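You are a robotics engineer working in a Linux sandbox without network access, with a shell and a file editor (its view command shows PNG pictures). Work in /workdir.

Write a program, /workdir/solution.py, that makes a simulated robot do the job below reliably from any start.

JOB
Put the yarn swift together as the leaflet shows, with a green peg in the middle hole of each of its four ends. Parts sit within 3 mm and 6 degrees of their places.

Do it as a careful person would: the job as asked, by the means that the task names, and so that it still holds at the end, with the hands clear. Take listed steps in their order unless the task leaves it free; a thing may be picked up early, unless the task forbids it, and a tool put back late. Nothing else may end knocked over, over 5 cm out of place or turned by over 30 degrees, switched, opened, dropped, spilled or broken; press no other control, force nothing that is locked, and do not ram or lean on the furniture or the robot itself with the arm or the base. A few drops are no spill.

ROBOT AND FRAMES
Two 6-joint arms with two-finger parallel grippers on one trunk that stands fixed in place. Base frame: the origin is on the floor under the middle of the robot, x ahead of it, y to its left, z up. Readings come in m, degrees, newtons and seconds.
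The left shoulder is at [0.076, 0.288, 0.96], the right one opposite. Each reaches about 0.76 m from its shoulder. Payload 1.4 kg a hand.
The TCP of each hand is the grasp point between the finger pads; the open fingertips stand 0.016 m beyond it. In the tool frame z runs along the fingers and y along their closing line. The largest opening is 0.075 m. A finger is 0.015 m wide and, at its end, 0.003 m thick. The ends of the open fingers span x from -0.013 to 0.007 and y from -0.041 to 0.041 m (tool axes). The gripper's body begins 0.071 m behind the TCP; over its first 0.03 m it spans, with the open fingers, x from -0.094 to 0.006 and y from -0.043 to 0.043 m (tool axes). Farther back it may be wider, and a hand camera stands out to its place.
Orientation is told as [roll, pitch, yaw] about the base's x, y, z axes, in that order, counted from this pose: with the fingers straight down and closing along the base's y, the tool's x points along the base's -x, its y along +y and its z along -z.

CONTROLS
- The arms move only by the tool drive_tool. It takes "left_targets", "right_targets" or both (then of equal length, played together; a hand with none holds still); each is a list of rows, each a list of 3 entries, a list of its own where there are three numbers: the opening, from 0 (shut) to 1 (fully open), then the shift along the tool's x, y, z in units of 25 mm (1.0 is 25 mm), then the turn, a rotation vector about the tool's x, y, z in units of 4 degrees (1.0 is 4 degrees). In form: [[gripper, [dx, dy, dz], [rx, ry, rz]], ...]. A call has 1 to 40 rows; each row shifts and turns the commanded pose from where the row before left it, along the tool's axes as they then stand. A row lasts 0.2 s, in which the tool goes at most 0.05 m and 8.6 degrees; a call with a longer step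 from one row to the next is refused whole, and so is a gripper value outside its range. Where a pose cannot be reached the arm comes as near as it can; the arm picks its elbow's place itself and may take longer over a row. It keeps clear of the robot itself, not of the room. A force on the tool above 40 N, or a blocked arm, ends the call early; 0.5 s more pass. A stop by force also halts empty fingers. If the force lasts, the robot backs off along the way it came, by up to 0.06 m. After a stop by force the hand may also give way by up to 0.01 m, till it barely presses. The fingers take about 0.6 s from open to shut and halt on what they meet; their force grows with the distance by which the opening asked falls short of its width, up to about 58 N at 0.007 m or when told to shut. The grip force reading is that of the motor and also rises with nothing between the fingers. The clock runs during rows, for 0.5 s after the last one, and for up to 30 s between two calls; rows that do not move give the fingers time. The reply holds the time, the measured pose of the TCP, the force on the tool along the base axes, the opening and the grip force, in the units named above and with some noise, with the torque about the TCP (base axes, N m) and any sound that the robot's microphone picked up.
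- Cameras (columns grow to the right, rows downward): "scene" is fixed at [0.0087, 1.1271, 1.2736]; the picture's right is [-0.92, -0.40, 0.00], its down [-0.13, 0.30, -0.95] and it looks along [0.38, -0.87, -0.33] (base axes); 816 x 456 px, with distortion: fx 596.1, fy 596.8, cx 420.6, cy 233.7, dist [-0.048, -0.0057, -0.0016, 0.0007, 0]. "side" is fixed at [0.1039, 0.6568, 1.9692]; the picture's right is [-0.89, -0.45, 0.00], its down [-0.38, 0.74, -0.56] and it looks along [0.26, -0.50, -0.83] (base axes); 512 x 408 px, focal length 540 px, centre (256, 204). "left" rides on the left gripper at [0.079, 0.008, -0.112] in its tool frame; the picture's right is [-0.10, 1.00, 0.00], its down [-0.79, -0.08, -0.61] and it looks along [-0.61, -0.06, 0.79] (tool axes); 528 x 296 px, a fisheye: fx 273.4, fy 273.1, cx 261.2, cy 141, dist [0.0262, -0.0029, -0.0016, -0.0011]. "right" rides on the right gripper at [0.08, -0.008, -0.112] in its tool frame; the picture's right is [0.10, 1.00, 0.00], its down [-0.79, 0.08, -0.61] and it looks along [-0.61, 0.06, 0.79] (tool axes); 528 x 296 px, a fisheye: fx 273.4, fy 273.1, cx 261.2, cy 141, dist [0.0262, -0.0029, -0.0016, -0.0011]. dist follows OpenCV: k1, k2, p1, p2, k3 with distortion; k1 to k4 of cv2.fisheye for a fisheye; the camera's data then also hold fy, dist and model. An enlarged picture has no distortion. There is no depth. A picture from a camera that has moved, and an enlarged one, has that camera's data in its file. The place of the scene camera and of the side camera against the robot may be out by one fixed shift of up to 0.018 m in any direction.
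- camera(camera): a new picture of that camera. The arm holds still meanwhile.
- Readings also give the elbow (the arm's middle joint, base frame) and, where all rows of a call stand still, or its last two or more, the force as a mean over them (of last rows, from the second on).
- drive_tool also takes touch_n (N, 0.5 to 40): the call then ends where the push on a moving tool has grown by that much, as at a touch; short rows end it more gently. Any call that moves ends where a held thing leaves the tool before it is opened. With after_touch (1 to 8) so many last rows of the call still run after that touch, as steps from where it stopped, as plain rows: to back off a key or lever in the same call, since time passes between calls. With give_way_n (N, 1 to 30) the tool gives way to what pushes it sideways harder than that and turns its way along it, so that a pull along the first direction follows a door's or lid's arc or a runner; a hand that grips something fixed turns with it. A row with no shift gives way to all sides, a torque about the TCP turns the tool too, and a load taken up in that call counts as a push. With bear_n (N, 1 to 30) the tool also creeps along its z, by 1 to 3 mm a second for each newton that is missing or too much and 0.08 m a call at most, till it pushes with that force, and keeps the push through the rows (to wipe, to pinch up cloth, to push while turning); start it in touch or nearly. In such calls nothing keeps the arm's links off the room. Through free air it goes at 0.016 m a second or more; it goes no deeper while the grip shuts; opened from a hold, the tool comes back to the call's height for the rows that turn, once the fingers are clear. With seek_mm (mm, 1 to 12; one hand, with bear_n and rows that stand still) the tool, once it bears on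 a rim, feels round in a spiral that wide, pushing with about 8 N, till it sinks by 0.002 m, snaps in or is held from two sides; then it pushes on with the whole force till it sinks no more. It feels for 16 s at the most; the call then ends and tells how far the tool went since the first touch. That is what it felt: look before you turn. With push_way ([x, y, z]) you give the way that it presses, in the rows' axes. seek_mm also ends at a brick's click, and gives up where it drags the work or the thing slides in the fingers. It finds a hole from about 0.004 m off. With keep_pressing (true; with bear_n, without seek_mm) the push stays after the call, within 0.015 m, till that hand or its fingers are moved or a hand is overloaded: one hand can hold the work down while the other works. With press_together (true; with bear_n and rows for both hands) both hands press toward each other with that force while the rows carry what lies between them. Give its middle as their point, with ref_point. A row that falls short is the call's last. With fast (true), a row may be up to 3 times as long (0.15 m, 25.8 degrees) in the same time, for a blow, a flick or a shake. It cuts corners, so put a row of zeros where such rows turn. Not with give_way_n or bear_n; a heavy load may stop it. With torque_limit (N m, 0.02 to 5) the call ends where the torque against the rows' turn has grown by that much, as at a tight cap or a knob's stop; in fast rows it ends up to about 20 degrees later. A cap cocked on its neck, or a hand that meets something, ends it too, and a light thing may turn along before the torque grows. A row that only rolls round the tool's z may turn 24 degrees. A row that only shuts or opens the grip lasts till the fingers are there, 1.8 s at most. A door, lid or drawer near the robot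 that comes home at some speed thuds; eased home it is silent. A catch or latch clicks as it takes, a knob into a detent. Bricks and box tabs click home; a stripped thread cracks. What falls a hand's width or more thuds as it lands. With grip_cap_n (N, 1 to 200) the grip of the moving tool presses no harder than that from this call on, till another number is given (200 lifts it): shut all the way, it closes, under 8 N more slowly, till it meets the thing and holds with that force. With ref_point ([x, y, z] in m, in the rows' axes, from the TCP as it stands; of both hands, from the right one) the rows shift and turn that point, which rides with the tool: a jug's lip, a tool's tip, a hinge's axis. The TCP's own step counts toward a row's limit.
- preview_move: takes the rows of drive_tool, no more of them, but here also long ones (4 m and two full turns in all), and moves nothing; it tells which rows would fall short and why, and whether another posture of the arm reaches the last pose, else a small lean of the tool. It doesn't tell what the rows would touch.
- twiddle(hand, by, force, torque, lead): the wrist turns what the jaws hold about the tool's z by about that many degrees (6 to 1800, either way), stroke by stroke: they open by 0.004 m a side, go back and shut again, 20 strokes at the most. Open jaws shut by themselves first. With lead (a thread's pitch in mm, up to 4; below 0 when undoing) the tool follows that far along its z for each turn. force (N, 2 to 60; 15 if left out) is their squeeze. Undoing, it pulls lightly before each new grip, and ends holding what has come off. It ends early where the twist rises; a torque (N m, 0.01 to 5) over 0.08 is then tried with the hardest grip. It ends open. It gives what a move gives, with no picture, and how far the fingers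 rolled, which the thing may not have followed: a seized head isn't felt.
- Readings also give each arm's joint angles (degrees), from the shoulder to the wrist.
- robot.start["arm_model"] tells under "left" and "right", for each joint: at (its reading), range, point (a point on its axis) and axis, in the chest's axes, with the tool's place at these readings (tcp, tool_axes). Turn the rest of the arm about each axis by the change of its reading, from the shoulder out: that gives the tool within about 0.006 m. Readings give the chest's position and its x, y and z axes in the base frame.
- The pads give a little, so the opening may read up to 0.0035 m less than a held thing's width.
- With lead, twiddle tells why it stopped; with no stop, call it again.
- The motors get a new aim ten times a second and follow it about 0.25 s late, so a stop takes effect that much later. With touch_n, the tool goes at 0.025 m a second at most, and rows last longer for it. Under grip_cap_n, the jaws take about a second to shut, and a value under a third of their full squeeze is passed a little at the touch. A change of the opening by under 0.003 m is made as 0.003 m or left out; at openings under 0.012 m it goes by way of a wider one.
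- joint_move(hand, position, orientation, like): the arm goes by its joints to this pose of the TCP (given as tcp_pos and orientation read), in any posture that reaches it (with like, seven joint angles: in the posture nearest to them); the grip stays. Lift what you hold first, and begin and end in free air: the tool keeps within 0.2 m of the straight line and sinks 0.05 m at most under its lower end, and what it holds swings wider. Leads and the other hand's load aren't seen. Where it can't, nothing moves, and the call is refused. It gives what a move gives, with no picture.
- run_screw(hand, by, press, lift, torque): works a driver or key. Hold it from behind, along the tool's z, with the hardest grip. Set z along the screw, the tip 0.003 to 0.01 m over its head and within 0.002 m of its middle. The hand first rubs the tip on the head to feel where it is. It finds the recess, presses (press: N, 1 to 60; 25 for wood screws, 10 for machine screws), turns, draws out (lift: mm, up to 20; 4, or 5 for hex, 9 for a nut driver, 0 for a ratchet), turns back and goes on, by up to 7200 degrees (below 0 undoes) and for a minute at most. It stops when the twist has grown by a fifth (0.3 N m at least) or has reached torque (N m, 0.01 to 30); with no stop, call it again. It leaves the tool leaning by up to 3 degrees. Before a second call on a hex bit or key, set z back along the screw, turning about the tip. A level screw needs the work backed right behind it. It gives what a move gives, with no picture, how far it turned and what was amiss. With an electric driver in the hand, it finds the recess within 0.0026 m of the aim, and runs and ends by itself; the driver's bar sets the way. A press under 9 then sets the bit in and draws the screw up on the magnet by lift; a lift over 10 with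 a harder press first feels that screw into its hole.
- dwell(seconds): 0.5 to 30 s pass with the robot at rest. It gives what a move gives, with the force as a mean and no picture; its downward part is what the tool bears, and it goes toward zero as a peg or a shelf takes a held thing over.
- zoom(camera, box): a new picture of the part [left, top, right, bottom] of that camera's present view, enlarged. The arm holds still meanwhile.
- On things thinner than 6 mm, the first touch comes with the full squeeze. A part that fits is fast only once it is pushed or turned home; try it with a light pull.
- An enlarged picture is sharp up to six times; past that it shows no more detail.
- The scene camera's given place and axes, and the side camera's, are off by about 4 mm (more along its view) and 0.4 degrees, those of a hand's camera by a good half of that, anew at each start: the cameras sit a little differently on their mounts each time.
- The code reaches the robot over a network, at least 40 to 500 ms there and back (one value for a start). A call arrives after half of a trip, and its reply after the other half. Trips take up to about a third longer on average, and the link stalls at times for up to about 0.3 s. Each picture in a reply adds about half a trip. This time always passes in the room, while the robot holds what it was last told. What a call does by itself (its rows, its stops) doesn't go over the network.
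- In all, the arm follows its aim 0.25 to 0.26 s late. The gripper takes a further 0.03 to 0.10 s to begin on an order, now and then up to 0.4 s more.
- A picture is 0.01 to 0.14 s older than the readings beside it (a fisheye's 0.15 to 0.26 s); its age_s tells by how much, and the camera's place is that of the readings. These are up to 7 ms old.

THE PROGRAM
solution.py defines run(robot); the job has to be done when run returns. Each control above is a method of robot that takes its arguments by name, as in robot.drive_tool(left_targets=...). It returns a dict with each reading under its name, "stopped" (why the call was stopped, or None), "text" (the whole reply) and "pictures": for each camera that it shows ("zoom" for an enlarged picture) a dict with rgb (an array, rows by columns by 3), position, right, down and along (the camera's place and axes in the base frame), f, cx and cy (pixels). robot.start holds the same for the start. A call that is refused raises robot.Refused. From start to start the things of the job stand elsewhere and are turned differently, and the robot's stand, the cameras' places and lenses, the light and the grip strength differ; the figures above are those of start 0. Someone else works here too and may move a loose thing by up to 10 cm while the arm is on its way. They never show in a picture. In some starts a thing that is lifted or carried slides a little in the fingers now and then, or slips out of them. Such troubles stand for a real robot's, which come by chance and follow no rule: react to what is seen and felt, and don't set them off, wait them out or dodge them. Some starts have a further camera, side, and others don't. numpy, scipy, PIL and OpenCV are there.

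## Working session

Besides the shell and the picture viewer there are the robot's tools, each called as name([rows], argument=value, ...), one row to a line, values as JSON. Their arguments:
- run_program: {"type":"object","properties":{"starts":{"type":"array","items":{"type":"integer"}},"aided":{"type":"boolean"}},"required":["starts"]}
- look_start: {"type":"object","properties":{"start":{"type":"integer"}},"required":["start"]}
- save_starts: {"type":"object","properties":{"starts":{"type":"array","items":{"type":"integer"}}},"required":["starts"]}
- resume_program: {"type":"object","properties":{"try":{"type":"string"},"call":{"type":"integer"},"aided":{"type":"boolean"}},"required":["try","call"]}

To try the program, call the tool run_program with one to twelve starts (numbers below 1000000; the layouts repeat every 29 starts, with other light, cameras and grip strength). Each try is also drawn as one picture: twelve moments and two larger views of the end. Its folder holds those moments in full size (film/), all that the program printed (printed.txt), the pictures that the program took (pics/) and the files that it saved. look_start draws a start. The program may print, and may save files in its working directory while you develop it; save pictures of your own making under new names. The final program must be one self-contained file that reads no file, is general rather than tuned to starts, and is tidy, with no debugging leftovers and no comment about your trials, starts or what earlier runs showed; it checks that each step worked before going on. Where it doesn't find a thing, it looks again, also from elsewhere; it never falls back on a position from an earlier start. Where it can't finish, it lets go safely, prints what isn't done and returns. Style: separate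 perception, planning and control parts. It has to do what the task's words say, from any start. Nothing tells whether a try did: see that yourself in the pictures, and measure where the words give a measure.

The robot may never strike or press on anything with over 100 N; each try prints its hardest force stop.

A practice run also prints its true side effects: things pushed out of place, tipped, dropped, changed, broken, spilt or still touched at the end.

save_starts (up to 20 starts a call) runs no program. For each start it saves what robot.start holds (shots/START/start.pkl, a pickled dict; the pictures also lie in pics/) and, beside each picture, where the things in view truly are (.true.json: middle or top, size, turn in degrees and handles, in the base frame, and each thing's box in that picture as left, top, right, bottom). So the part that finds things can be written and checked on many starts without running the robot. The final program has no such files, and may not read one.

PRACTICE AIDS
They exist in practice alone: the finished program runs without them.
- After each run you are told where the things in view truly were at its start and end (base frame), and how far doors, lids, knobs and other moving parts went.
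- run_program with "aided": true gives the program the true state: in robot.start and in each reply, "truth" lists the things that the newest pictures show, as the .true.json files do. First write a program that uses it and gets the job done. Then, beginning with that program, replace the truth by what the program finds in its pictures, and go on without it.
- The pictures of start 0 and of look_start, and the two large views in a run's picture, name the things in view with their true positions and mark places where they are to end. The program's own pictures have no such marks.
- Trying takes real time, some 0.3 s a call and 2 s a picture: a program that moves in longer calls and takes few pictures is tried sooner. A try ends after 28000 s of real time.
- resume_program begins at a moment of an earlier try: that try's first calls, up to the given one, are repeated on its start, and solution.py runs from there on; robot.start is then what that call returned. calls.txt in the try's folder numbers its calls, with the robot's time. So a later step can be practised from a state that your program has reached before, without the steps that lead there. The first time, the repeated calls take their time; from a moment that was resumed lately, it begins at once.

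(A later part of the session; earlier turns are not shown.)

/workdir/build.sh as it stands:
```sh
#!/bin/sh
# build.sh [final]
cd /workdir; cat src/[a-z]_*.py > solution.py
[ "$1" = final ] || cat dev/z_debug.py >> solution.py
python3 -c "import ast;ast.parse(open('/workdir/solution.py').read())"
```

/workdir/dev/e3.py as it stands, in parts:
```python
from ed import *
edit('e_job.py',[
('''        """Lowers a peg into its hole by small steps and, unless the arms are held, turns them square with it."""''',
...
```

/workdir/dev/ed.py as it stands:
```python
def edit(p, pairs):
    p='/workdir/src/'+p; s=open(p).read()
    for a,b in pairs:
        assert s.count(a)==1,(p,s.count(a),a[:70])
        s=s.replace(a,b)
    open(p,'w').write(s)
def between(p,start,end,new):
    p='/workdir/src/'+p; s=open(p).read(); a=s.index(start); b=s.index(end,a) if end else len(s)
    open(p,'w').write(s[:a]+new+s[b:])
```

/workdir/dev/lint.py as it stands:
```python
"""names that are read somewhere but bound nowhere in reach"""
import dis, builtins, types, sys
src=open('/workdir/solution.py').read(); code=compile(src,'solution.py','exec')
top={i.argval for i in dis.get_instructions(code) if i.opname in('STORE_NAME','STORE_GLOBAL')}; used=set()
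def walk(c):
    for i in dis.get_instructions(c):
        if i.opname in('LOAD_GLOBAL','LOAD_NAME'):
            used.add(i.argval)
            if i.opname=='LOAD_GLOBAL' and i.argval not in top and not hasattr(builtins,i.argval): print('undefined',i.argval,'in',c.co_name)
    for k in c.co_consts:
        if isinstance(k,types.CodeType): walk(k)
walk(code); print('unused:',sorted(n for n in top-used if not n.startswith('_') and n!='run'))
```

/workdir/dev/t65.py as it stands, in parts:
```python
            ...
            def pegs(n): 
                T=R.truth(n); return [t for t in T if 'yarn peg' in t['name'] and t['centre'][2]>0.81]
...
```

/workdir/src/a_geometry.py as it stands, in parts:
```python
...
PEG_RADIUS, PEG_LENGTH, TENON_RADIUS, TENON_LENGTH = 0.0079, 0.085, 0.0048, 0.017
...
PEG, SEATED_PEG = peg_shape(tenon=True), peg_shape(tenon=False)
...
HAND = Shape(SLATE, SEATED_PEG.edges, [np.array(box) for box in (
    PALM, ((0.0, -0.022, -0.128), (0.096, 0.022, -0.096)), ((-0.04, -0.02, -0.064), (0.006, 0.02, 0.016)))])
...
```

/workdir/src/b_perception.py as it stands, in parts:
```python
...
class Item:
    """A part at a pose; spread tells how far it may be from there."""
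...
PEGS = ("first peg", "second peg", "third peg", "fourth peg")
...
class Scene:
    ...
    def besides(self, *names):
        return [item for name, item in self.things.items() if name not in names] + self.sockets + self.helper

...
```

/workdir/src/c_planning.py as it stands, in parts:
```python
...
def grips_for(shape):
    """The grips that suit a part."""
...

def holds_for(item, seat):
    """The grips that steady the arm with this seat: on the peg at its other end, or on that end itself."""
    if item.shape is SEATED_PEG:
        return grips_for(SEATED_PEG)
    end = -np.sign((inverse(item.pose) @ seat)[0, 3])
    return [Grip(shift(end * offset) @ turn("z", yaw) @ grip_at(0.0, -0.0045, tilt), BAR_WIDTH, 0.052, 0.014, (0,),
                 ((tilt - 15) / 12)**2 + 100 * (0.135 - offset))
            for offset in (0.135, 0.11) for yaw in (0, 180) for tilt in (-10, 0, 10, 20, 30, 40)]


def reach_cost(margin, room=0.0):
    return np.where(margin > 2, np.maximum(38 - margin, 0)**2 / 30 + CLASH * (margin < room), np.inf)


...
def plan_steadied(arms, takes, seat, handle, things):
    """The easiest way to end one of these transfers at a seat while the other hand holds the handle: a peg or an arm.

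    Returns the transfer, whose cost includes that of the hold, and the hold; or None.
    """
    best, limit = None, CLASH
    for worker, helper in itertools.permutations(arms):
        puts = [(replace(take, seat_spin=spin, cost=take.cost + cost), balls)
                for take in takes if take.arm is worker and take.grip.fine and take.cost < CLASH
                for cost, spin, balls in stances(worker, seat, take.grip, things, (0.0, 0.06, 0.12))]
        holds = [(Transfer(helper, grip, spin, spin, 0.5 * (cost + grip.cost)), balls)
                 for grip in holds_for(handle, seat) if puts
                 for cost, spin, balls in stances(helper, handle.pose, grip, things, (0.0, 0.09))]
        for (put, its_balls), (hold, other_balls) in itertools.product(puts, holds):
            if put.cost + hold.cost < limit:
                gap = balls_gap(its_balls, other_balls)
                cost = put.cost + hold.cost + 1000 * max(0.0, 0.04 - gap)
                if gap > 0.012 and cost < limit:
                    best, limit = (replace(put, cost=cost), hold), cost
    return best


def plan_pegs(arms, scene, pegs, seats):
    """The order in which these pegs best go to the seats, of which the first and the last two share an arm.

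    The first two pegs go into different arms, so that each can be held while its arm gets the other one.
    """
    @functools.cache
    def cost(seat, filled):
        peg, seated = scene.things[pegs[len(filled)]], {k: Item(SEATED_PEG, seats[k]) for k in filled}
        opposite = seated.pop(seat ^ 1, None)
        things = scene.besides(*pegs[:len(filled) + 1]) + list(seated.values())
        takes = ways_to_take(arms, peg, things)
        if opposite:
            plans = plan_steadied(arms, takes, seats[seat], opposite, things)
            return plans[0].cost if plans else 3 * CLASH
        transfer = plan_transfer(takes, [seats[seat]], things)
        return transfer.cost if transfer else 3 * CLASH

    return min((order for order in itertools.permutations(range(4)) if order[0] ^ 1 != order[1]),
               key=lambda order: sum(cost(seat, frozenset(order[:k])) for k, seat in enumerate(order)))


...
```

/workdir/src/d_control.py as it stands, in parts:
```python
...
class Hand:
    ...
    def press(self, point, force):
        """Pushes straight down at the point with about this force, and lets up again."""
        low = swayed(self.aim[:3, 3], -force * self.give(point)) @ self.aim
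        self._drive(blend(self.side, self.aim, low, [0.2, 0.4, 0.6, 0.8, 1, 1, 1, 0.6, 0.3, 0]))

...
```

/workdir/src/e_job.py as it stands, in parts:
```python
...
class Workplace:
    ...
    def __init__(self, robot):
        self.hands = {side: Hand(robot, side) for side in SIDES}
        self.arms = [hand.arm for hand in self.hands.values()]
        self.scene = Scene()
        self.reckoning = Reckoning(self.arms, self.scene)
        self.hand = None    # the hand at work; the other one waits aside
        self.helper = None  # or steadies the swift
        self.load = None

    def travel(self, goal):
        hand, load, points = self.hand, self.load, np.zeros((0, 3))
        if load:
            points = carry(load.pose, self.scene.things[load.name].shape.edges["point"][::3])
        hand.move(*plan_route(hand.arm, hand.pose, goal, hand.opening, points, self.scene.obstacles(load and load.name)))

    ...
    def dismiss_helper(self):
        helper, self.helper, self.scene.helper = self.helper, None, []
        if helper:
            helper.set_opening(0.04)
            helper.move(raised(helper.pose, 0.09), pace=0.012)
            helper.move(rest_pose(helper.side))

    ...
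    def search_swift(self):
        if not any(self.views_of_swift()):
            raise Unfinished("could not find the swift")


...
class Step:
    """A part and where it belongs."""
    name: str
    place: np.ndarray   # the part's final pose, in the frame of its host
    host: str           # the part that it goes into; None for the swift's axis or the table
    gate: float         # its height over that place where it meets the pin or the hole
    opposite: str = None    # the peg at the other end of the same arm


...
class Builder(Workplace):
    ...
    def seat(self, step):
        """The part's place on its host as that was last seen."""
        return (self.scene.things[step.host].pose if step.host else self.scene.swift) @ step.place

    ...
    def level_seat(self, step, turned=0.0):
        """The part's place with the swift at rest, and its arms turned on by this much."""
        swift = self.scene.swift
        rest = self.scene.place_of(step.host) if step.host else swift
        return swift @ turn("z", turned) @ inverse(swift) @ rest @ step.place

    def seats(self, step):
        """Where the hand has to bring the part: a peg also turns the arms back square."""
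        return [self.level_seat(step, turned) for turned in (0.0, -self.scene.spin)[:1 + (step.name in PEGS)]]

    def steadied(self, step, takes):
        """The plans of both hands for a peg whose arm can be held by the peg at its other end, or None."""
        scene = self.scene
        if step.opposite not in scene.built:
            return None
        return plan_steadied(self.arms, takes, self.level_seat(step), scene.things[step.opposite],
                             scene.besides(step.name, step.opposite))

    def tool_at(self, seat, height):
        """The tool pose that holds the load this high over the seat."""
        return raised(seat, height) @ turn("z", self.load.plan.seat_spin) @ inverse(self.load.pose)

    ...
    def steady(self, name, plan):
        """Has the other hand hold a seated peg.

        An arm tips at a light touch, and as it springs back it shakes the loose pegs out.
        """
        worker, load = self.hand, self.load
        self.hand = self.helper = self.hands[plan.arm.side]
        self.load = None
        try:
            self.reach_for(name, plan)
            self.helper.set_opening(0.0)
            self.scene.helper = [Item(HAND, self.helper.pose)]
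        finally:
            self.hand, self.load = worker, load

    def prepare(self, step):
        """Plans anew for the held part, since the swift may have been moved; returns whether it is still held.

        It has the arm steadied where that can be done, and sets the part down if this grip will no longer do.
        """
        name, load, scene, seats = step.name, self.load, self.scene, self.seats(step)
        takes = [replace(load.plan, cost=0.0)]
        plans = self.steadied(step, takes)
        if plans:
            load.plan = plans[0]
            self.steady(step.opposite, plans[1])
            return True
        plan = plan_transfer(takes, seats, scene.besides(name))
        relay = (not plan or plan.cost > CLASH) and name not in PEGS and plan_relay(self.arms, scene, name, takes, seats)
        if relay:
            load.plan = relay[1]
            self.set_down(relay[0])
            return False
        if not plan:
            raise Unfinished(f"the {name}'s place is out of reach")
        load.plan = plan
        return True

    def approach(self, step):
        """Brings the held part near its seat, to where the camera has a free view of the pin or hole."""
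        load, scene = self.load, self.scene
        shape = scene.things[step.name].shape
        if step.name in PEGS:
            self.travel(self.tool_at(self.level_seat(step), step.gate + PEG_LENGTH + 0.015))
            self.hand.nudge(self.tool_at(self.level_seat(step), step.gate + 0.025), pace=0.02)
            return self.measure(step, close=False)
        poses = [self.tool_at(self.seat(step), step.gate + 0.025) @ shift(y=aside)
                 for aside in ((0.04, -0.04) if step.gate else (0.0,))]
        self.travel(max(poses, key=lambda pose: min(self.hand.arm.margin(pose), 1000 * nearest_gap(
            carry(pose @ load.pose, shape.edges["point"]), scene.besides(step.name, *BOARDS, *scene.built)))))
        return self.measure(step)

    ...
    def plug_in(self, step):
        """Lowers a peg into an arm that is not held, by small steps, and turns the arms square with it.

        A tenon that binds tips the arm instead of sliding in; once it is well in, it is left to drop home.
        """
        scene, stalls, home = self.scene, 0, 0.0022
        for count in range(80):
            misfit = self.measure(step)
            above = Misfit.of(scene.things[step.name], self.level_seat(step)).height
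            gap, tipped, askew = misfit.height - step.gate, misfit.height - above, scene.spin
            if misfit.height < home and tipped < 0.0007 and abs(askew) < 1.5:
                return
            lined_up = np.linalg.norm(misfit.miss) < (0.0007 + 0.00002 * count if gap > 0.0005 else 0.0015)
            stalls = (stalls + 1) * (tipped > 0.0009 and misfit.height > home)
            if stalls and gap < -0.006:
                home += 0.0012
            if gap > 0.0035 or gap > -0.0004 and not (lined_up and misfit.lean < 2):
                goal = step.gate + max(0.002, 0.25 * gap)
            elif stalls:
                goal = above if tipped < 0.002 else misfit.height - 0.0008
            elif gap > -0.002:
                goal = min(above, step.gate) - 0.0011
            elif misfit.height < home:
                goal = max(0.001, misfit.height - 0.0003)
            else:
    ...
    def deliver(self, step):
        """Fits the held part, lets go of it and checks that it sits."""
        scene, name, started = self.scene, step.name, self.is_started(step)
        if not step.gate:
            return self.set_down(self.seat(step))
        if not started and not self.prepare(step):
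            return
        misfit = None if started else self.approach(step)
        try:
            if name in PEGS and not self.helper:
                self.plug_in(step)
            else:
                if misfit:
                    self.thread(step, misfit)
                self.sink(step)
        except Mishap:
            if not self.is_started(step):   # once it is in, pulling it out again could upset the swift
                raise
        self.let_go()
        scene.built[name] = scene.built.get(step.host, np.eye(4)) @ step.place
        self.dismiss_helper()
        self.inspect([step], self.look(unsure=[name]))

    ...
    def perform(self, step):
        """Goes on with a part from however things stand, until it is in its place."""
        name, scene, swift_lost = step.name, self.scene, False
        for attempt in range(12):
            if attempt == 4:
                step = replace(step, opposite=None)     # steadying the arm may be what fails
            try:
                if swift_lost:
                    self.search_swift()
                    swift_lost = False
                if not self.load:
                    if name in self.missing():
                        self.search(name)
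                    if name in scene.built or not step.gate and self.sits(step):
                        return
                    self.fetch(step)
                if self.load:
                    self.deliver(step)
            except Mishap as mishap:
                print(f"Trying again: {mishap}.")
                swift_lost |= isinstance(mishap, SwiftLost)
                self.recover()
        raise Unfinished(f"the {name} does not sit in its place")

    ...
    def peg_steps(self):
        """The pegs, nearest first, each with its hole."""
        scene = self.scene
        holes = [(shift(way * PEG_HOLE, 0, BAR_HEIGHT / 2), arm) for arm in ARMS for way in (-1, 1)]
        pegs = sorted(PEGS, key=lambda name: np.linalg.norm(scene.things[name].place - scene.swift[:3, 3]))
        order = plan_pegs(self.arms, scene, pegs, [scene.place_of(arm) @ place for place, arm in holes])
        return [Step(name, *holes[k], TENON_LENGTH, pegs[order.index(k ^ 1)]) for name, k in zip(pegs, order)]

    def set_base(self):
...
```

```bash
cd /workdir; cp -r src bak/src_10; cat dev/ed.py; cat dev/sm.py; cat dev/tr.sh; cat dev/resume.py; cat dev/xrun.sh; dev/tr.sh 35 "" 150 | sed -n '/STEP second peg/,/STEP third/p' | grep -v nudge | head -70
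```

```text
def edit(p, pairs):
    p='/workdir/src/'+p; s=open(p).read()
    for a,b in pairs:
        assert s.count(a)==1,(p,s.count(a),a[:70])
        s=s.replace(a,b)
    open(p,'w').write(s)
def between(p,start,end,new):
    p='/workdir/src/'+p; s=open(p).read(); a=s.index(start); b=s.index(end,a) if end else len(s)
    open(p,'w').write(s[:a]+new+s[b:])
"""sm.py RUN [starts] : one line per step"""
import sys,glob,re
for f in sorted(glob.glob(f'/workdir/runs/{sys.argv[1]}_start*/trace.txt'),key=lambda f:int(re.search(r'start(\d+)',f)[1])):
    s=re.search(r'start(\d+)',f)[1]
    if sys.argv[2:] and s not in sys.argv[2:]: continue
    out=f'== {s}:'; cur=None; W=[]
    for l in open(f):
        if l.startswith('STEP'): m=re.match(r'STEP (.*) #(\d+)',l); out+=' | '+(m[1][:2]+m[1].split()[-1][0] if ' ' in m[1] else m[1][:2])+'#'+m[2]+' '
        elif l.startswith('TAKE'): m=re.search(r'(left|right) tilt (\d+).*cost (\d+)',l); out+=m[1][0].upper()+m[2]+(f'c{m[3]}' if int(m[3])>15 else '')
        elif '> dive' in l: out+='d'
        elif 'stir' in l: out+='s'
        elif l.startswith('SAID'): out+=' <'+l[5:].strip().replace('Trying again: ','')[:60]+'> '
        elif '> lose' in l: out+=' LOSE '
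        elif '> search_swift' in l: out+=' SS '
        elif '> survey' in l and '|' in out: out+=' SURVEY '
        elif l.startswith('END') or 'Error' in l: out+=' '+l.strip()
        m=re.search(r'W\[(\S+) (\S+)\]',l)
        if m: W.append(max(abs(float(m[1])),abs(float(m[2]))))
    print(out[:900],'Wmax',max(W[4:] or [0]))
#!/bin/sh
# tr.sh START [from-pattern] : newest trace of a start
f=$(ls -d /workdir/runs/*_start$1 | tail -1)/trace.txt
sed -n "/${2:-.}/,\$p" $f | grep -v -E "^ +(nudge|jaw)" | cut -c1-${3:-150}
"""resume.py RUNFOLDER CALL : builds solution.py so that it goes on from the state after that call of the run (a step's start, or the call before a look)"""
import sys, pickle, base64, subprocess
L=pickle.load(open(f'/workdir/runs/{sys.argv[1]}/rec.pkl','rb'))['looks']; n=int(sys.argv[2])
subprocess.run('/workdir/build.sh')
open('/workdir/solution.py','a').write('_RESUME = %r\n'%base64.b64encode(L[-n] if -n in L else L[n+1]).decode())
#!/bin/sh
# xrun.sh RUNFOLDER CALL experiment.py
cd /workdir; python3 dev/resume.py $1 $2; cat dev/x_base.py dev/$3 >> solution.py; python3 -c "import ast;ast.parse(open('/workdir/solution.py').read())"
STEP second peg #320 seat [0.449 -0.025 0.788] yaw -53 errors [-0.0 0.3 -0.3 4.1 -0.2 1.9][16 3 -3] [0.1 0.4 0.2 -7.1 -2.2 3.0][-28 4 5]
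TAKE second peg #320 t=493.0 right tilt 20 x0 spins 0 90 cost 3 at [0.343 -0.261 0.764]
  #323 r p295 W[-1 -3] grasp[1.5 1.9 103.8][1.0 -0.1 -0.1] spin8.1
  #325 r p297 W[-2 -2] grasp[-0.4 -0.7 60.9][0.2 0.4 0.0] spin8.1
  #327 r p299 W[-2 -1] grasp[0.3 -1.4 1.7][0.0 0.5 0.4] spin8.1
  #329 r p299 W[-2 -1] grasp[1.3 -0.7 1.3][-0.2 -0.5 -0.2] spin8.1
  #332 r p298 W[-2 -1] h14.6 m[-118.1 -230.9] l0.4 t0.0 above14.8 spin8.1
   > steady third peg left tilt 20 spin 15
  #335 l p199 p499 ba84 ft97 lo99 up99 W[-1 0] spin8.2
SAID Trying again: the swift is not where it was.
   > recover
   > search_swift
  #342 r p199 p299 p499 ba98 ft70 lo99 up95 W[-0 -0] h206.1 m[-158.5 107.0] l4.2 t0.0 above206.1 spin8.5
   > steady third peg left tilt 20 spin 0
  #345 l p199 p499 ba90 ft97 lo99 up98 W[-1 -0] spin8.1
SAID Trying again: the swift is not where it was.
   > recover
   > search_swift
  #352 r p199 p298 p499 ba94 ft74 lo99 up95 W[1 -1] h206.8 m[-157.7 108.1] l4.2 t0.0 above206.9 spin8.6
   > steady third peg left tilt 20 spin 0
  #355 l p199 p499 ba91 ft97 lo99 up98 W[-1 -1] spin8.2
SAID Trying again: the swift is not where it was.
   > recover
   > search_swift
  #362 r p199 p299 p499 ba95 ft77 lo99 up95 W[0 -1] h207.6 m[-157.4 106.9] l4.1 t0.0 above207.7 spin8.5
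   > steady third peg left tilt 20 spin 0
  #365 l p199 p499 ba91 ft97 lo99 up99 W[-0 -0] spin8.2
SAID Trying again: the swift is not where it was.
   > recover
   > search_swift
  #372 r p199 p299 p499 ba98 ft65 lo99 up94 W[0 -1] h207.9 m[-156.6 106.1] l4.1 t0.0 above207.9 spin8.5
  #374 r p299 p499 ba84 ft74 lo99 up99 W[0 -1] h120.5 m[-0.3 2.5] l0.2 t0.0 above120.2 spin8.6
   > plug_in
  #375 r p298 p499 ft99 up99 W[0 -1] h120.2 m[-0.5 2.6] l0.1 t0.0 above120.2 spin8.5
  #376 r p299 p499 ba82 ft75 lo99 up99 W[0 -1] h120.4 m[-0.2 2.5] l0.2 t0.0 above120.2 spin8.5
  #378 r p299 p496 ft99 lo99 up99 W[-0 -1] h49.4 m[2.8 -2.3] l0.6 t0.0 above49.0 spin8.6
  #380 r p291 p499 ft99 lo99 up99 W[-2 -0] h25.6 m[0.4 -3.5] l0.5 t0.0 above24.8 spin8.7
  #382 r p294 p499 ft99 lo99 up99 W[-2 1] h17.1 m[-1.4 -0.1] l0.2 t0.0 above17.2 spin8.4
  #384 r p298 p499 ft99 lo99 up99 W[-2 1] h17.9 m[1.7 0.3] l0.1 t0.0 above17.8 spin8.4
  #386 r p298 p499 ft99 lo99 up99 W[-1 0] h18.7 m[-0.9 0.3] l0.2 t0.0 above18.5 spin8.4
  #388 r p295 p499 ft99 lo99 up99 W[-1 0] h18.7 m[-1.1 0.3] l0.2 t0.0 above18.5 spin8.5
  #390 r p298 p499 ft99 lo99 up99 W[-1 -0] h19.7 m[0.6 0.1] l0.2 t0.0 above19.6 spin8.5
  #392 r p299 p499 ft99 lo99 up99 W[-1 -0] h15.9 m[0.0 0.2] l0.6 t0.0 above15.8 spin8.5
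  #394 r p298 p499 ft99 lo99 up99 W[-1 -0] h16.5 m[0.6 0.8] l0.0 t0.0 above16.3 spin8.7
  #396 r p299 p499 ft99 lo99 up99 W[-1 -1] h14.1 m[-0.2 -0.2] l0.2 t0.0 above13.9 spin8.9
  #398 r p299 p499 ft99 lo98 up99 W[-1 -0] h11.8 m[-0.1 0.1] l0.2 t0.0 above11.6 spin8.9
  #400 r p298 p498 ft99 lo99 up99 W[-2 -0] h8.2 m[-0.3 -0.2] l0.2 t0.0 above7.6 spin9.2
  #402 r p298 p499 ft99 lo99 up99 W[-2 0] h6.9 m[-0.3 -0.2] l0.5 t0.0 above6.9 spin6.3
  #404 r p297 p498 lo99 up98 W[-2 1] h4.3 m[-0.4 -0.1] l0.3 t0.0 above4.3 spin2.5
  #406 r p294 p499 ba99 ft99 lo99 up99 W[-2 0] h2.3 m[-0.4 -0.3] l0.4 t0.0 above2.3
  #408 r p298 p499 ba99 ft99 lo99 up99 W[-2 -0] h0.3 m[-0.4 -0.2] l0.3 t0.0 above0.2
   > let_go
  #411 r p296 p499 ba80 lo99 up99 W[-1 0] h0.7 m[-0.5 -0.4] l0.2 t0.0
  #414 r p199 p299 p499 ba89 lo99 up97 W[-1 -1] h0.2 m[1.0 -0.6] l1.0 t0.0
  #416 r p199 p299 p494 ba97 ft83 lo99 up96 W[-1 -3] h-0.4 m[0.8 -0.2] l0.3 t0.0
  #418 r p199 p299 p498 ba91 ft96 lo99 up97 W[1 -1] h0.3 m[1.8 -0.9] l1.7 t0.0
   > lose third peg [337.5 150.8 788.0]
STEP third peg #418 seat [0.339 0.151 0.788] yaw -62 errors [0.0 0.3 -0.3 4.0 -0.2 1.9][16 3 -3] [0.1 0.2 0.3 -7.0 -2.0 3.2][-28 4 5]
```

```bash
cd /workdir; grep -n "STEP" runs/041_start35/trace.txt | cut -c1-80; awk '/STEP .* #207/,/STEP .* #320/' runs/041_start35/trace.txt | cut -c1-140 | head -130
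```

```text
9:STEP base #12 seat [0.390 0.045 0.749] yaw 120 errors [0.0 0.1 0.2 3.6 -0.5 1.
30:STEP cross foot #33 seat [0.391 0.047 0.749] yaw 30 errors [-0.0 0.2 0.3 3.5 
67:STEP disc #69 seat [0.391 0.047 0.764] yaw -60 errors [-0.2 0.3 -0.4 4.2 -0.2
102:STEP lower arm #104 seat [0.394 0.050 0.779] yaw -59 errors [-0.1 0.3 -0.4 4
135:STEP upper arm #137 seat [0.395 0.051 0.780] yaw 30 errors [-0.1 0.2 -0.3 4.
168:STEP third peg #169 seat [0.342 0.140 0.788] yaw -60 errors [-0.0 0.2 -0.3 4
205:STEP fourth peg #207 seat [0.486 0.104 0.788] yaw 30 errors [-0.0 0.2 -0.3 4
276:STEP first peg #280 seat [0.302 -0.002 0.789] yaw 37 errors [0.1 0.3 -0.3 4.
314:STEP second peg #320 seat [0.449 -0.025 0.788] yaw -53 errors [-0.0 0.3 -0.3
401:STEP third peg #418 seat [0.339 0.151 0.788] yaw -62 errors [0.0 0.3 -0.3 4.
STEP fourth peg #207 seat [0.486 0.104 0.788] yaw 30 errors [-0.0 0.2 -0.3 4.2 -0.2 2.0][16 3 -3] [-0.0 0.4 0.2 -7.1 -2.1 3.1][-27 4 6]
TAKE fourth peg #207 t=322.6 left tilt 28 x0 spins 300 285 cost 2 at [0.343 -0.160 0.764]
     jaw 40 -> 40.2
  #211 l p193 p298 p499 lo99 W[-1 -1] grasp[-1.8 3.7 103.9][0.7 -0.4 0.3]
     nudge err[-0.7 -1.6 -0.0] lag[-0.4 -1.4 0.6] F[-0 1 0] w40.2
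  #213 l p199 p299 p499 W[-1 -2] grasp[-1.1 -1.7 60.9][-0.2 -0.4 -0.3]
     nudge err[1.3 -1.4 1.8] lag[0.8 -1.3 1.0] F[0 0 0] w40.2
  #215 l p485 W[-0 -1] grasp[-1.1 0.4 1.9][0.4 1.7 0.1]
     jaw 0 -> 14.6
  #218 l p199 p299 p489 W[-0 -2] h10.4 m[152.6 -258.5] l1.4 t0.0 above10.4 hand[2.5 -0.3 -1.5][-0.4 -2.8 -0.1]
  #220 l p485 ft99 lo99 up99 W[-0 1] h116.5 m[-0.4 -3.4] l0.3 t0.0 above116.1 hand[2.7 -0.5 -1.6][-0.2 -2.9 -0.1]
   > plug_in
  #221 l p484 ba99 lo99 W[-0 2] h118.0 m[-2.1 -2.7] l2.8 t0.0 above118.0
  #222 l p491 ba58 ft99 lo99 up99 W[-0 2] h119.6 m[-4.4 -3.2] l3.5 t0.0 above119.3
     nudge err[1.1 -0.9 5.9] lag[0.6 0.1 1.2] F[-1 1 0] w14.6
  #224 l p484 ba84 lo99 up99 W[-0 2] h48.6 m[1.6 1.3] l0.9 t0.0 above48.3
     nudge err[0.2 -1.0 0.5] lag[0.9 -0.2 0.3] F[0 0 0] w14.6
  #226 l p483 up99 W[-0 1] h25.1 m[-0.8 1.2] l0.4 t0.0 above24.9
     nudge err[-0.0 -0.4 -0.4] lag[1.3 -0.3 0.5] F[0 -0 -0] w14.6
  #228 l p480 up99 W[-1 1] h18.2 m[-1.8 0.3] l0.4 t0.0 above17.9
     nudge err[1.8 -1.6 1.3] lag[2.0 -1.3 1.7] F[1 0 0] w14.6
  #230 l p482 up99 W[-1 -0] h19.6 m[1.4 0.7] l0.5 t0.0 above19.5
     nudge err[1.4 -0.9 0.6] lag[0.7 -1.0 1.0] F[-1 0 -0] w14.6
  #232 l p482 up99 W[-1 -0] h19.4 m[0.2 1.5] l0.3 t0.0 above19.0
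     nudge err[-0.4 -1.3 0.5] lag[-0.0 -1.6 1.0] F[-3 2 -1] w14.6
  #234 l p479 up99 W[-1 -0] h19.2 m[-0.8 -0.8] l0.2 t0.0 above18.9
     nudge err[2.8 -1.9 1.1] lag[0.8 -1.6 1.2] F[1 -1 0] w14.6
  #236 l p484 up99 W[-0 1] h19.8 m[2.6 -0.0] l0.3 t0.0 above19.6
     nudge err[-1.9 0.5 -0.1] lag[-1.5 -0.9 0.7] F[3 -2 -2] w14.6
  #238 l p482 up99 W[-1 2] h18.0 m[-2.8 -1.3] l0.3 t0.0 above17.9
     nudge err[1.3 -2.2 1.7] lag[1.3 -2.2 1.8] F[-1 1 -1] w14.6
  #240 l p484 up99 W[-0 1] h20.8 m[0.9 0.1] l0.3 t0.0 above20.4
     nudge err[0.9 -2.9 -0.1] lag[0.7 -1.3 0.4] F[2 -1 0] w14.6
  #242 l p480 up99 W[-0 1] h18.5 m[1.4 -0.8] l0.1 t0.0 above18.2
     nudge err[-0.0 -0.2 0.9] lag[0.2 -0.3 0.9] F[0 -1 -0] w14.6
  #244 l p482 up99 W[-0 1] h19.0 m[-1.3 0.6] l0.3 t0.0 above19.0
     nudge err[0.8 -0.8 0.4] lag[0.7 -1.2 0.9] F[-2 -0 -0] w14.6
  #246 l p480 up99 W[-1 1] h19.0 m[-0.2 0.9] l0.2 t0.0 above18.8
     nudge err[0.6 -2.7 1.6] lag[0.6 -1.8 1.1] F[0 -0 0] w14.6
  #248 l p479 up99 W[-1 0] h17.4 m[1.0 -0.5] l0.2 t0.0 above17.0
     nudge err[0.4 -1.1 -0.3] lag[0.5 -0.4 -0.0] F[-0 -0 -0] w14.6
  #250 l p490 up99 W[-1 1] h16.1 m[-1.8 0.1] l1.7 t0.0 above15.8
     nudge err[0.5 -0.5 0.0] lag[0.6 -0.6 0.8] F[1 -0 1] w14.6
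  #252 l p497 up99 W[-0 2] h13.9 m[-1.1 -0.1] l0.5 t0.0 above13.8
     nudge err[-0.2 -1.1 0.9] lag[0.7 -1.4 1.5] F[0 1 -0] w14.6
  #254 l p497 up99 W[-1 1] h11.3 m[-0.9 -0.1] l0.1 t0.0 above10.9
     nudge err[0.6 -2.0 1.5] lag[1.5 -1.6 1.5] F[1 -1 -0] w14.6
  #256 l p499 up99 W[-1 1] h9.1 m[-0.9 -0.1] l0.1 t0.0 above8.7 spin-1.5
     nudge err[0.9 -2.2 1.2] lag[1.5 -1.0 0.8] F[-0 -1 0] w14.6
  #258 l p499 up99 W[-1 1] h6.9 m[-0.8 0.3] l0.7 t0.0 above6.1
     nudge err[0.7 -0.7 1.6] lag[1.3 0.1 0.3] F[0 0 0] w14.6
  #260 l p496 up99 W[-0 1] h6.3 m[-0.9 0.4] l1.5 t0.0 above4.0
     nudge err[0.8 -1.5 0.1] lag[1.1 -0.4 -0.6] F[-1 0 1] w14.6
  #262 l p494 up99 W[-1 2] h5.8 m[-0.8 0.3] l0.4 t0.0 above5.1
     nudge err[1.3 -1.8 0.9] lag[1.0 -0.4 -0.0] F[1 -0 0] w14.6
  #264 l p496 up99 W[-1 2] h5.7 m[-0.9 0.4] l1.8 t0.0 above2.4
     nudge err[0.5 -1.4 1.4] lag[0.1 0.3 -0.5] F[1 -0 -0] w14.6
  #266 l p498 up99 W[-0 1] h5.6 m[-0.9 0.2] l0.3 t0.0 above5.7
     nudge err[-0.0 -1.6 0.3] lag[0.4 0.4 -1.4] F[0 0 0] w14.6
  #268 l p496 up99 W[-1 1] h5.5 m[-0.9 0.3] l1.8 t0.0 above2.5
     nudge err[0.3 -0.8 -1.2] lag[0.9 0.8 -1.1] F[-1 0 -0] w14.6
  #270 l p496 up99 W[-1 2] h5.6 m[-0.9 0.3] l1.7 t0.0 above2.9
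     nudge err[1.1 -1.2 -0.1] lag[0.9 0.1 0.4] F[1 -1 -0] w14.6
  #272 l p494 up99 W[-1 2] h5.5 m[-0.9 0.1] l0.5 t0.0 above4.3
     nudge err[0.7 -0.9 1.7] lag[0.6 0.1 1.2] F[0 -1 -1] w14.6
  #274 l p498 up99 W[-0 1] h5.4 m[-0.9 0.1] l0.5 t0.0 above5.7
   > let_go
     jaw 40 -> 39.4
  #277 l 
   !! 278 heard: thud
  #280 l p499 lo90 up98 W[0 2] h0.7 m[-0.3 0.0] l1.1 t0.0 spin4.0
STEP first peg #280 seat [0.302 -0.002 0.789] yaw 37 errors [0.1 0.3 -0.3 4.1 -0.2 1.9][16 3 -3] [0.1 0.4 0.1 -7.1 -2.1 3.1][-27 4 6]
TAKE first peg #280 t=423.5 right tilt 20 x0 spins 15 15 cost 1 at [0.447 -0.261 0.764]
     jaw 40 -> 39.7
  #284 r p196 W[-1 -2] grasp[0.8 -1.5 104.8][0.5 0.3 -0.1] spin4.0
     nudge err[2.1 0.5 1.8] lag[2.6 -0.7 0.5] F[-0 0 1] w39.7
  #286 r p195 W[-1 -2] grasp[3.1 -0.2 64.9][0.1 -0.5 -0.2] spin4.0
     nudge err[0.2 -0.3 0.2] lag[0.3 -1.1 -1.0] F[0 0 0] w39.7
  #288 r p198 p299 W[-1 -3] grasp[0.3 -0.3 1.1][-0.0 0.1 0.3] spin4.0
     jaw 0 -> 14.6
  #291 r p199 p299 W[-1 -2] h12.6 m[66.0 -286.9] l0.3 t0.0 above13.5 spin4.0
   > steady fourth peg left tilt 20 spin 300
     jaw 40 -> 39.4
  #294 l p499 ba59 lo99 up99 W[-1 1] spin4.6
     nudge err[-0.8 -0.6 -0.0] lag[-1.0 -0.6 -0.4] F[0 0 0] w39.4
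  #296 l p499 ba76 lo94 up97 W[-1 1] spin6.0
     nudge err[1.4 -1.9 2.1] lag[0.4 -0.6 0.1] F[1 0 0] w39.4
  #298 l p499 ft99 lo99 up96 W[-1 1] spin8.4
     nudge err[0.2 0.3 -0.9] lag[-0.6 0.7 -1.5] F[0 -1 1] w39.4
  #300 l p499 ft99 lo99 up96 W[-1 2] spin8.4
     jaw 0 -> 14.6
  #303 r p199 ba96 ft72 lo99 up99 W[-1 1] h115.4 m[-0.8 4.7] l0.6 t0.0 above115.5 spin8.6
     nudge err[0.4 1.3 0.1] lag[1.9 0.9 0.1] F[-0 1 0] w14.6
  #305 r p198 ba94 ft70 lo99 up99 W[-0 -0] h41.0 m[1.6 1.2] l0.3 t0.0 above41.5 spin8.1
     nudge err[0.6 0.1 0.0] lag[1.3 -0.4 0.2] F[2 3 -0] w14.6
  #307 r p198 ba99 ft70 lo99 up99 W[-1 -1] h22.7 m[0.5 -0.4] l0.1 t0.0 above23.0 spin8.4
   > dive [0.0 0.0]
     nudge err[0.2 0.1 1.9] lag[0.9 -0.3 0.5] F[1 -0 0] w14.6
  #309 r p197 ba97 ft71 lo94 up99 W[-1 0] h14.9 m[-0.3 -0.2] l0.3 t0.0 above15.3 spin8.3
     nudge err[-0.8 0.1 0.7] lag[0.9 -0.3 0.5] F[1 -0 0] w14.6
  #311 r p195 ba95 ft81 lo99 up98 W[-2 1] h10.5 m[-0.1 -0.2] l0.2 t0.0 above10.6 spin8.8
   > sink
     nudge err[-0.7 0.7 2.8] lag[0.9 -0.3 0.5] F[1 -0 2] w14.6
    press 4
  #314 r p196 ba99 ft86 lo99 up99 W[-2 1] h0.2 m[-0.0 0.1] l0.1 t0.0 above-0.2 spin8.5
   > let_go
     jaw 40 -> 39.7
     jaw 40 -> 39.7
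  #320 r p198 ba99 ft83 lo99 up98 W[-1 0] h1.3 m[-0.6 -0.0] l0.5 t0.0 spin8.1
STEP second peg #320 seat [0.449 -0.025 0.788] yaw -53 errors [-0.0 0.3 -0.3 4.1 -0.2 1.9][16 3 -3] [0.1 0.4 0.2 -7.1 -2.2 3.0][-28 4 5]
```

```bash
cd /workdir; cat > /tmp/e1.py <<'EOF'
import sys; sys.path.insert(0,'dev')
from ed import *
between('c_planning.py','def holds_for(item, seat):','def reach_cost','')
edit('c_planning.py',[
('''    """The easiest way to end one of these transfers at a seat while the other hand holds the handle: a peg or an arm.
''','''    """The easiest way to end one of these transfers at a seat while the other hand holds the handle, a seated peg.
'''),
("for grip in holds_for(handle, seat) if puts","for grip in grips_for(SEATED_PEG) if puts"),
('''    The first two pegs go into different arms, so that each can be held while its arm gets the other one.
''','''    The first two pegs go into different arms, so that each can be held while its arm gets the other one;
    the first is also held while the second goes in.
'''),
('''        opposite = seated.pop(seat ^ 1, None)
''','''        handle = seated.pop(seat ^ 1 if seat ^ 1 in filled else min(filled, default=None), None)
'''),
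('''        if opposite:
            plans = plan_steadied(arms, takes, seats[seat], opposite, things)''','''        if handle:
            plans = plan_steadied(arms, takes, seats[seat], handle, things)'''),
])
edit('e_job.py',[
('''    opposite: str = None    # the peg at the other end of the same arm
''','''    handles: tuple = ()     # the pegs by which the other hand can hold the arms; first that of the same arm
'''),
('''        """The plans of both hands for a peg whose arm can be held by the peg at its other end, or None."""
        scene = self.scene
        if step.opposite not in scene.built:
            return None
        return plan_steadied(self.arms, takes, self.level_seat(step), scene.things[step.opposite],
                             scene.besides(step.name, step.opposite))
''','''        """How a peg can be fitted while the arms are held by another one: the transfer, that peg and its hold; or None."""
        scene = self.scene
        for handle in step.handles:
            plans = handle in scene.built and plan_steadied(self.arms, takes, self.level_seat(step), scene.things[handle],
                                                            scene.besides(step.name, handle))
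            if plans:
                return plans[0], handle, plans[1]
        return None
'''),
('''            self.steady(step.opposite, plans[1])
''','''            self.steady(*plans[1:])
'''),
('''        self.helper = None  # or steadies the swift
''','''        self.helper = None  # or steadies the swift
        self.handle = None  # by this peg
'''),
('''        helper, self.helper, self.scene.helper = self.helper, None, []
''','''        helper, self.helper, self.handle, self.scene.helper = self.helper, None, None, []
'''),
('''            self.scene.helper = [Item(HAND, self.helper.pose)]
''','''            self.handle, self.scene.helper = name, [Item(HAND, self.helper.pose)]
'''),
('''        if step.name in PEGS:
            self.travel(self.tool_at(self.level_seat(step), step.gate + PEG_LENGTH + 0.015))
''','''        if step.name in PEGS:
            if not self.helper and set(PEGS) & set(scene.built):
                self.search_swift()
            self.travel(self.tool_at(self.level_seat(step), step.gate + PEG_LENGTH + 0.015))
'''),
('''        """Lowers a peg into an arm that is not held, by small steps, and turns the arms square with it.

        A tenon that binds tips the arm instead of sliding in; once it is well in, it is left to drop home.
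        """
        scene, stalls, home = self.scene, 0, 0.0022
''','''        """Lowers a peg by small steps into an arm that can tip, and turns the arms square with it if they are free.

        A tenon that binds tips the arm instead of sliding in. It is wiggled, and pressed once it is well in;
        the arm has to be level again before the fingers open.
        """
        scene, stalls, home = self.scene, 0, 0.0022
'''),
('''misfit.height - above, scene.spin
''','''misfit.height - above, scene.spin * (not self.helper)
'''),
('''            if stalls and gap < -0.006:
                home += 0.0012
''','''            if stalls > 1 and gap < -0.006:
                self.hand.press(self.seat(step)[:3, 3], 3.5)
                stalls, home = 0, home + 0.0003
                continue
'''),
('''            if name in PEGS and not self.helper:
''','''            if name in PEGS and self.handle not in step.handles[:1]:
'''),
('''                step = replace(step, opposite=None)     # steadying the arm may be what fails
''','''                step = replace(step, handles=())    # steadying the arm may be what fails
'''),
('''        return [Step(name, *holes[k], TENON_LENGTH, pegs[order.index(k ^ 1)]) for name, k in zip(pegs, order)]
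''','''        return [Step(name, *holes[k], TENON_LENGTH, tuple(pegs[order.index(k ^ other)] for other in (1, 2, 3)))
                for name, k in zip(pegs, order)]
'''),
])
EOF
python3 /tmp/e1.py; grep -n "opposite" src/*.py dev/z_debug.py; ./build.sh; python3 dev/lint.py
```

```text
unused: []
```

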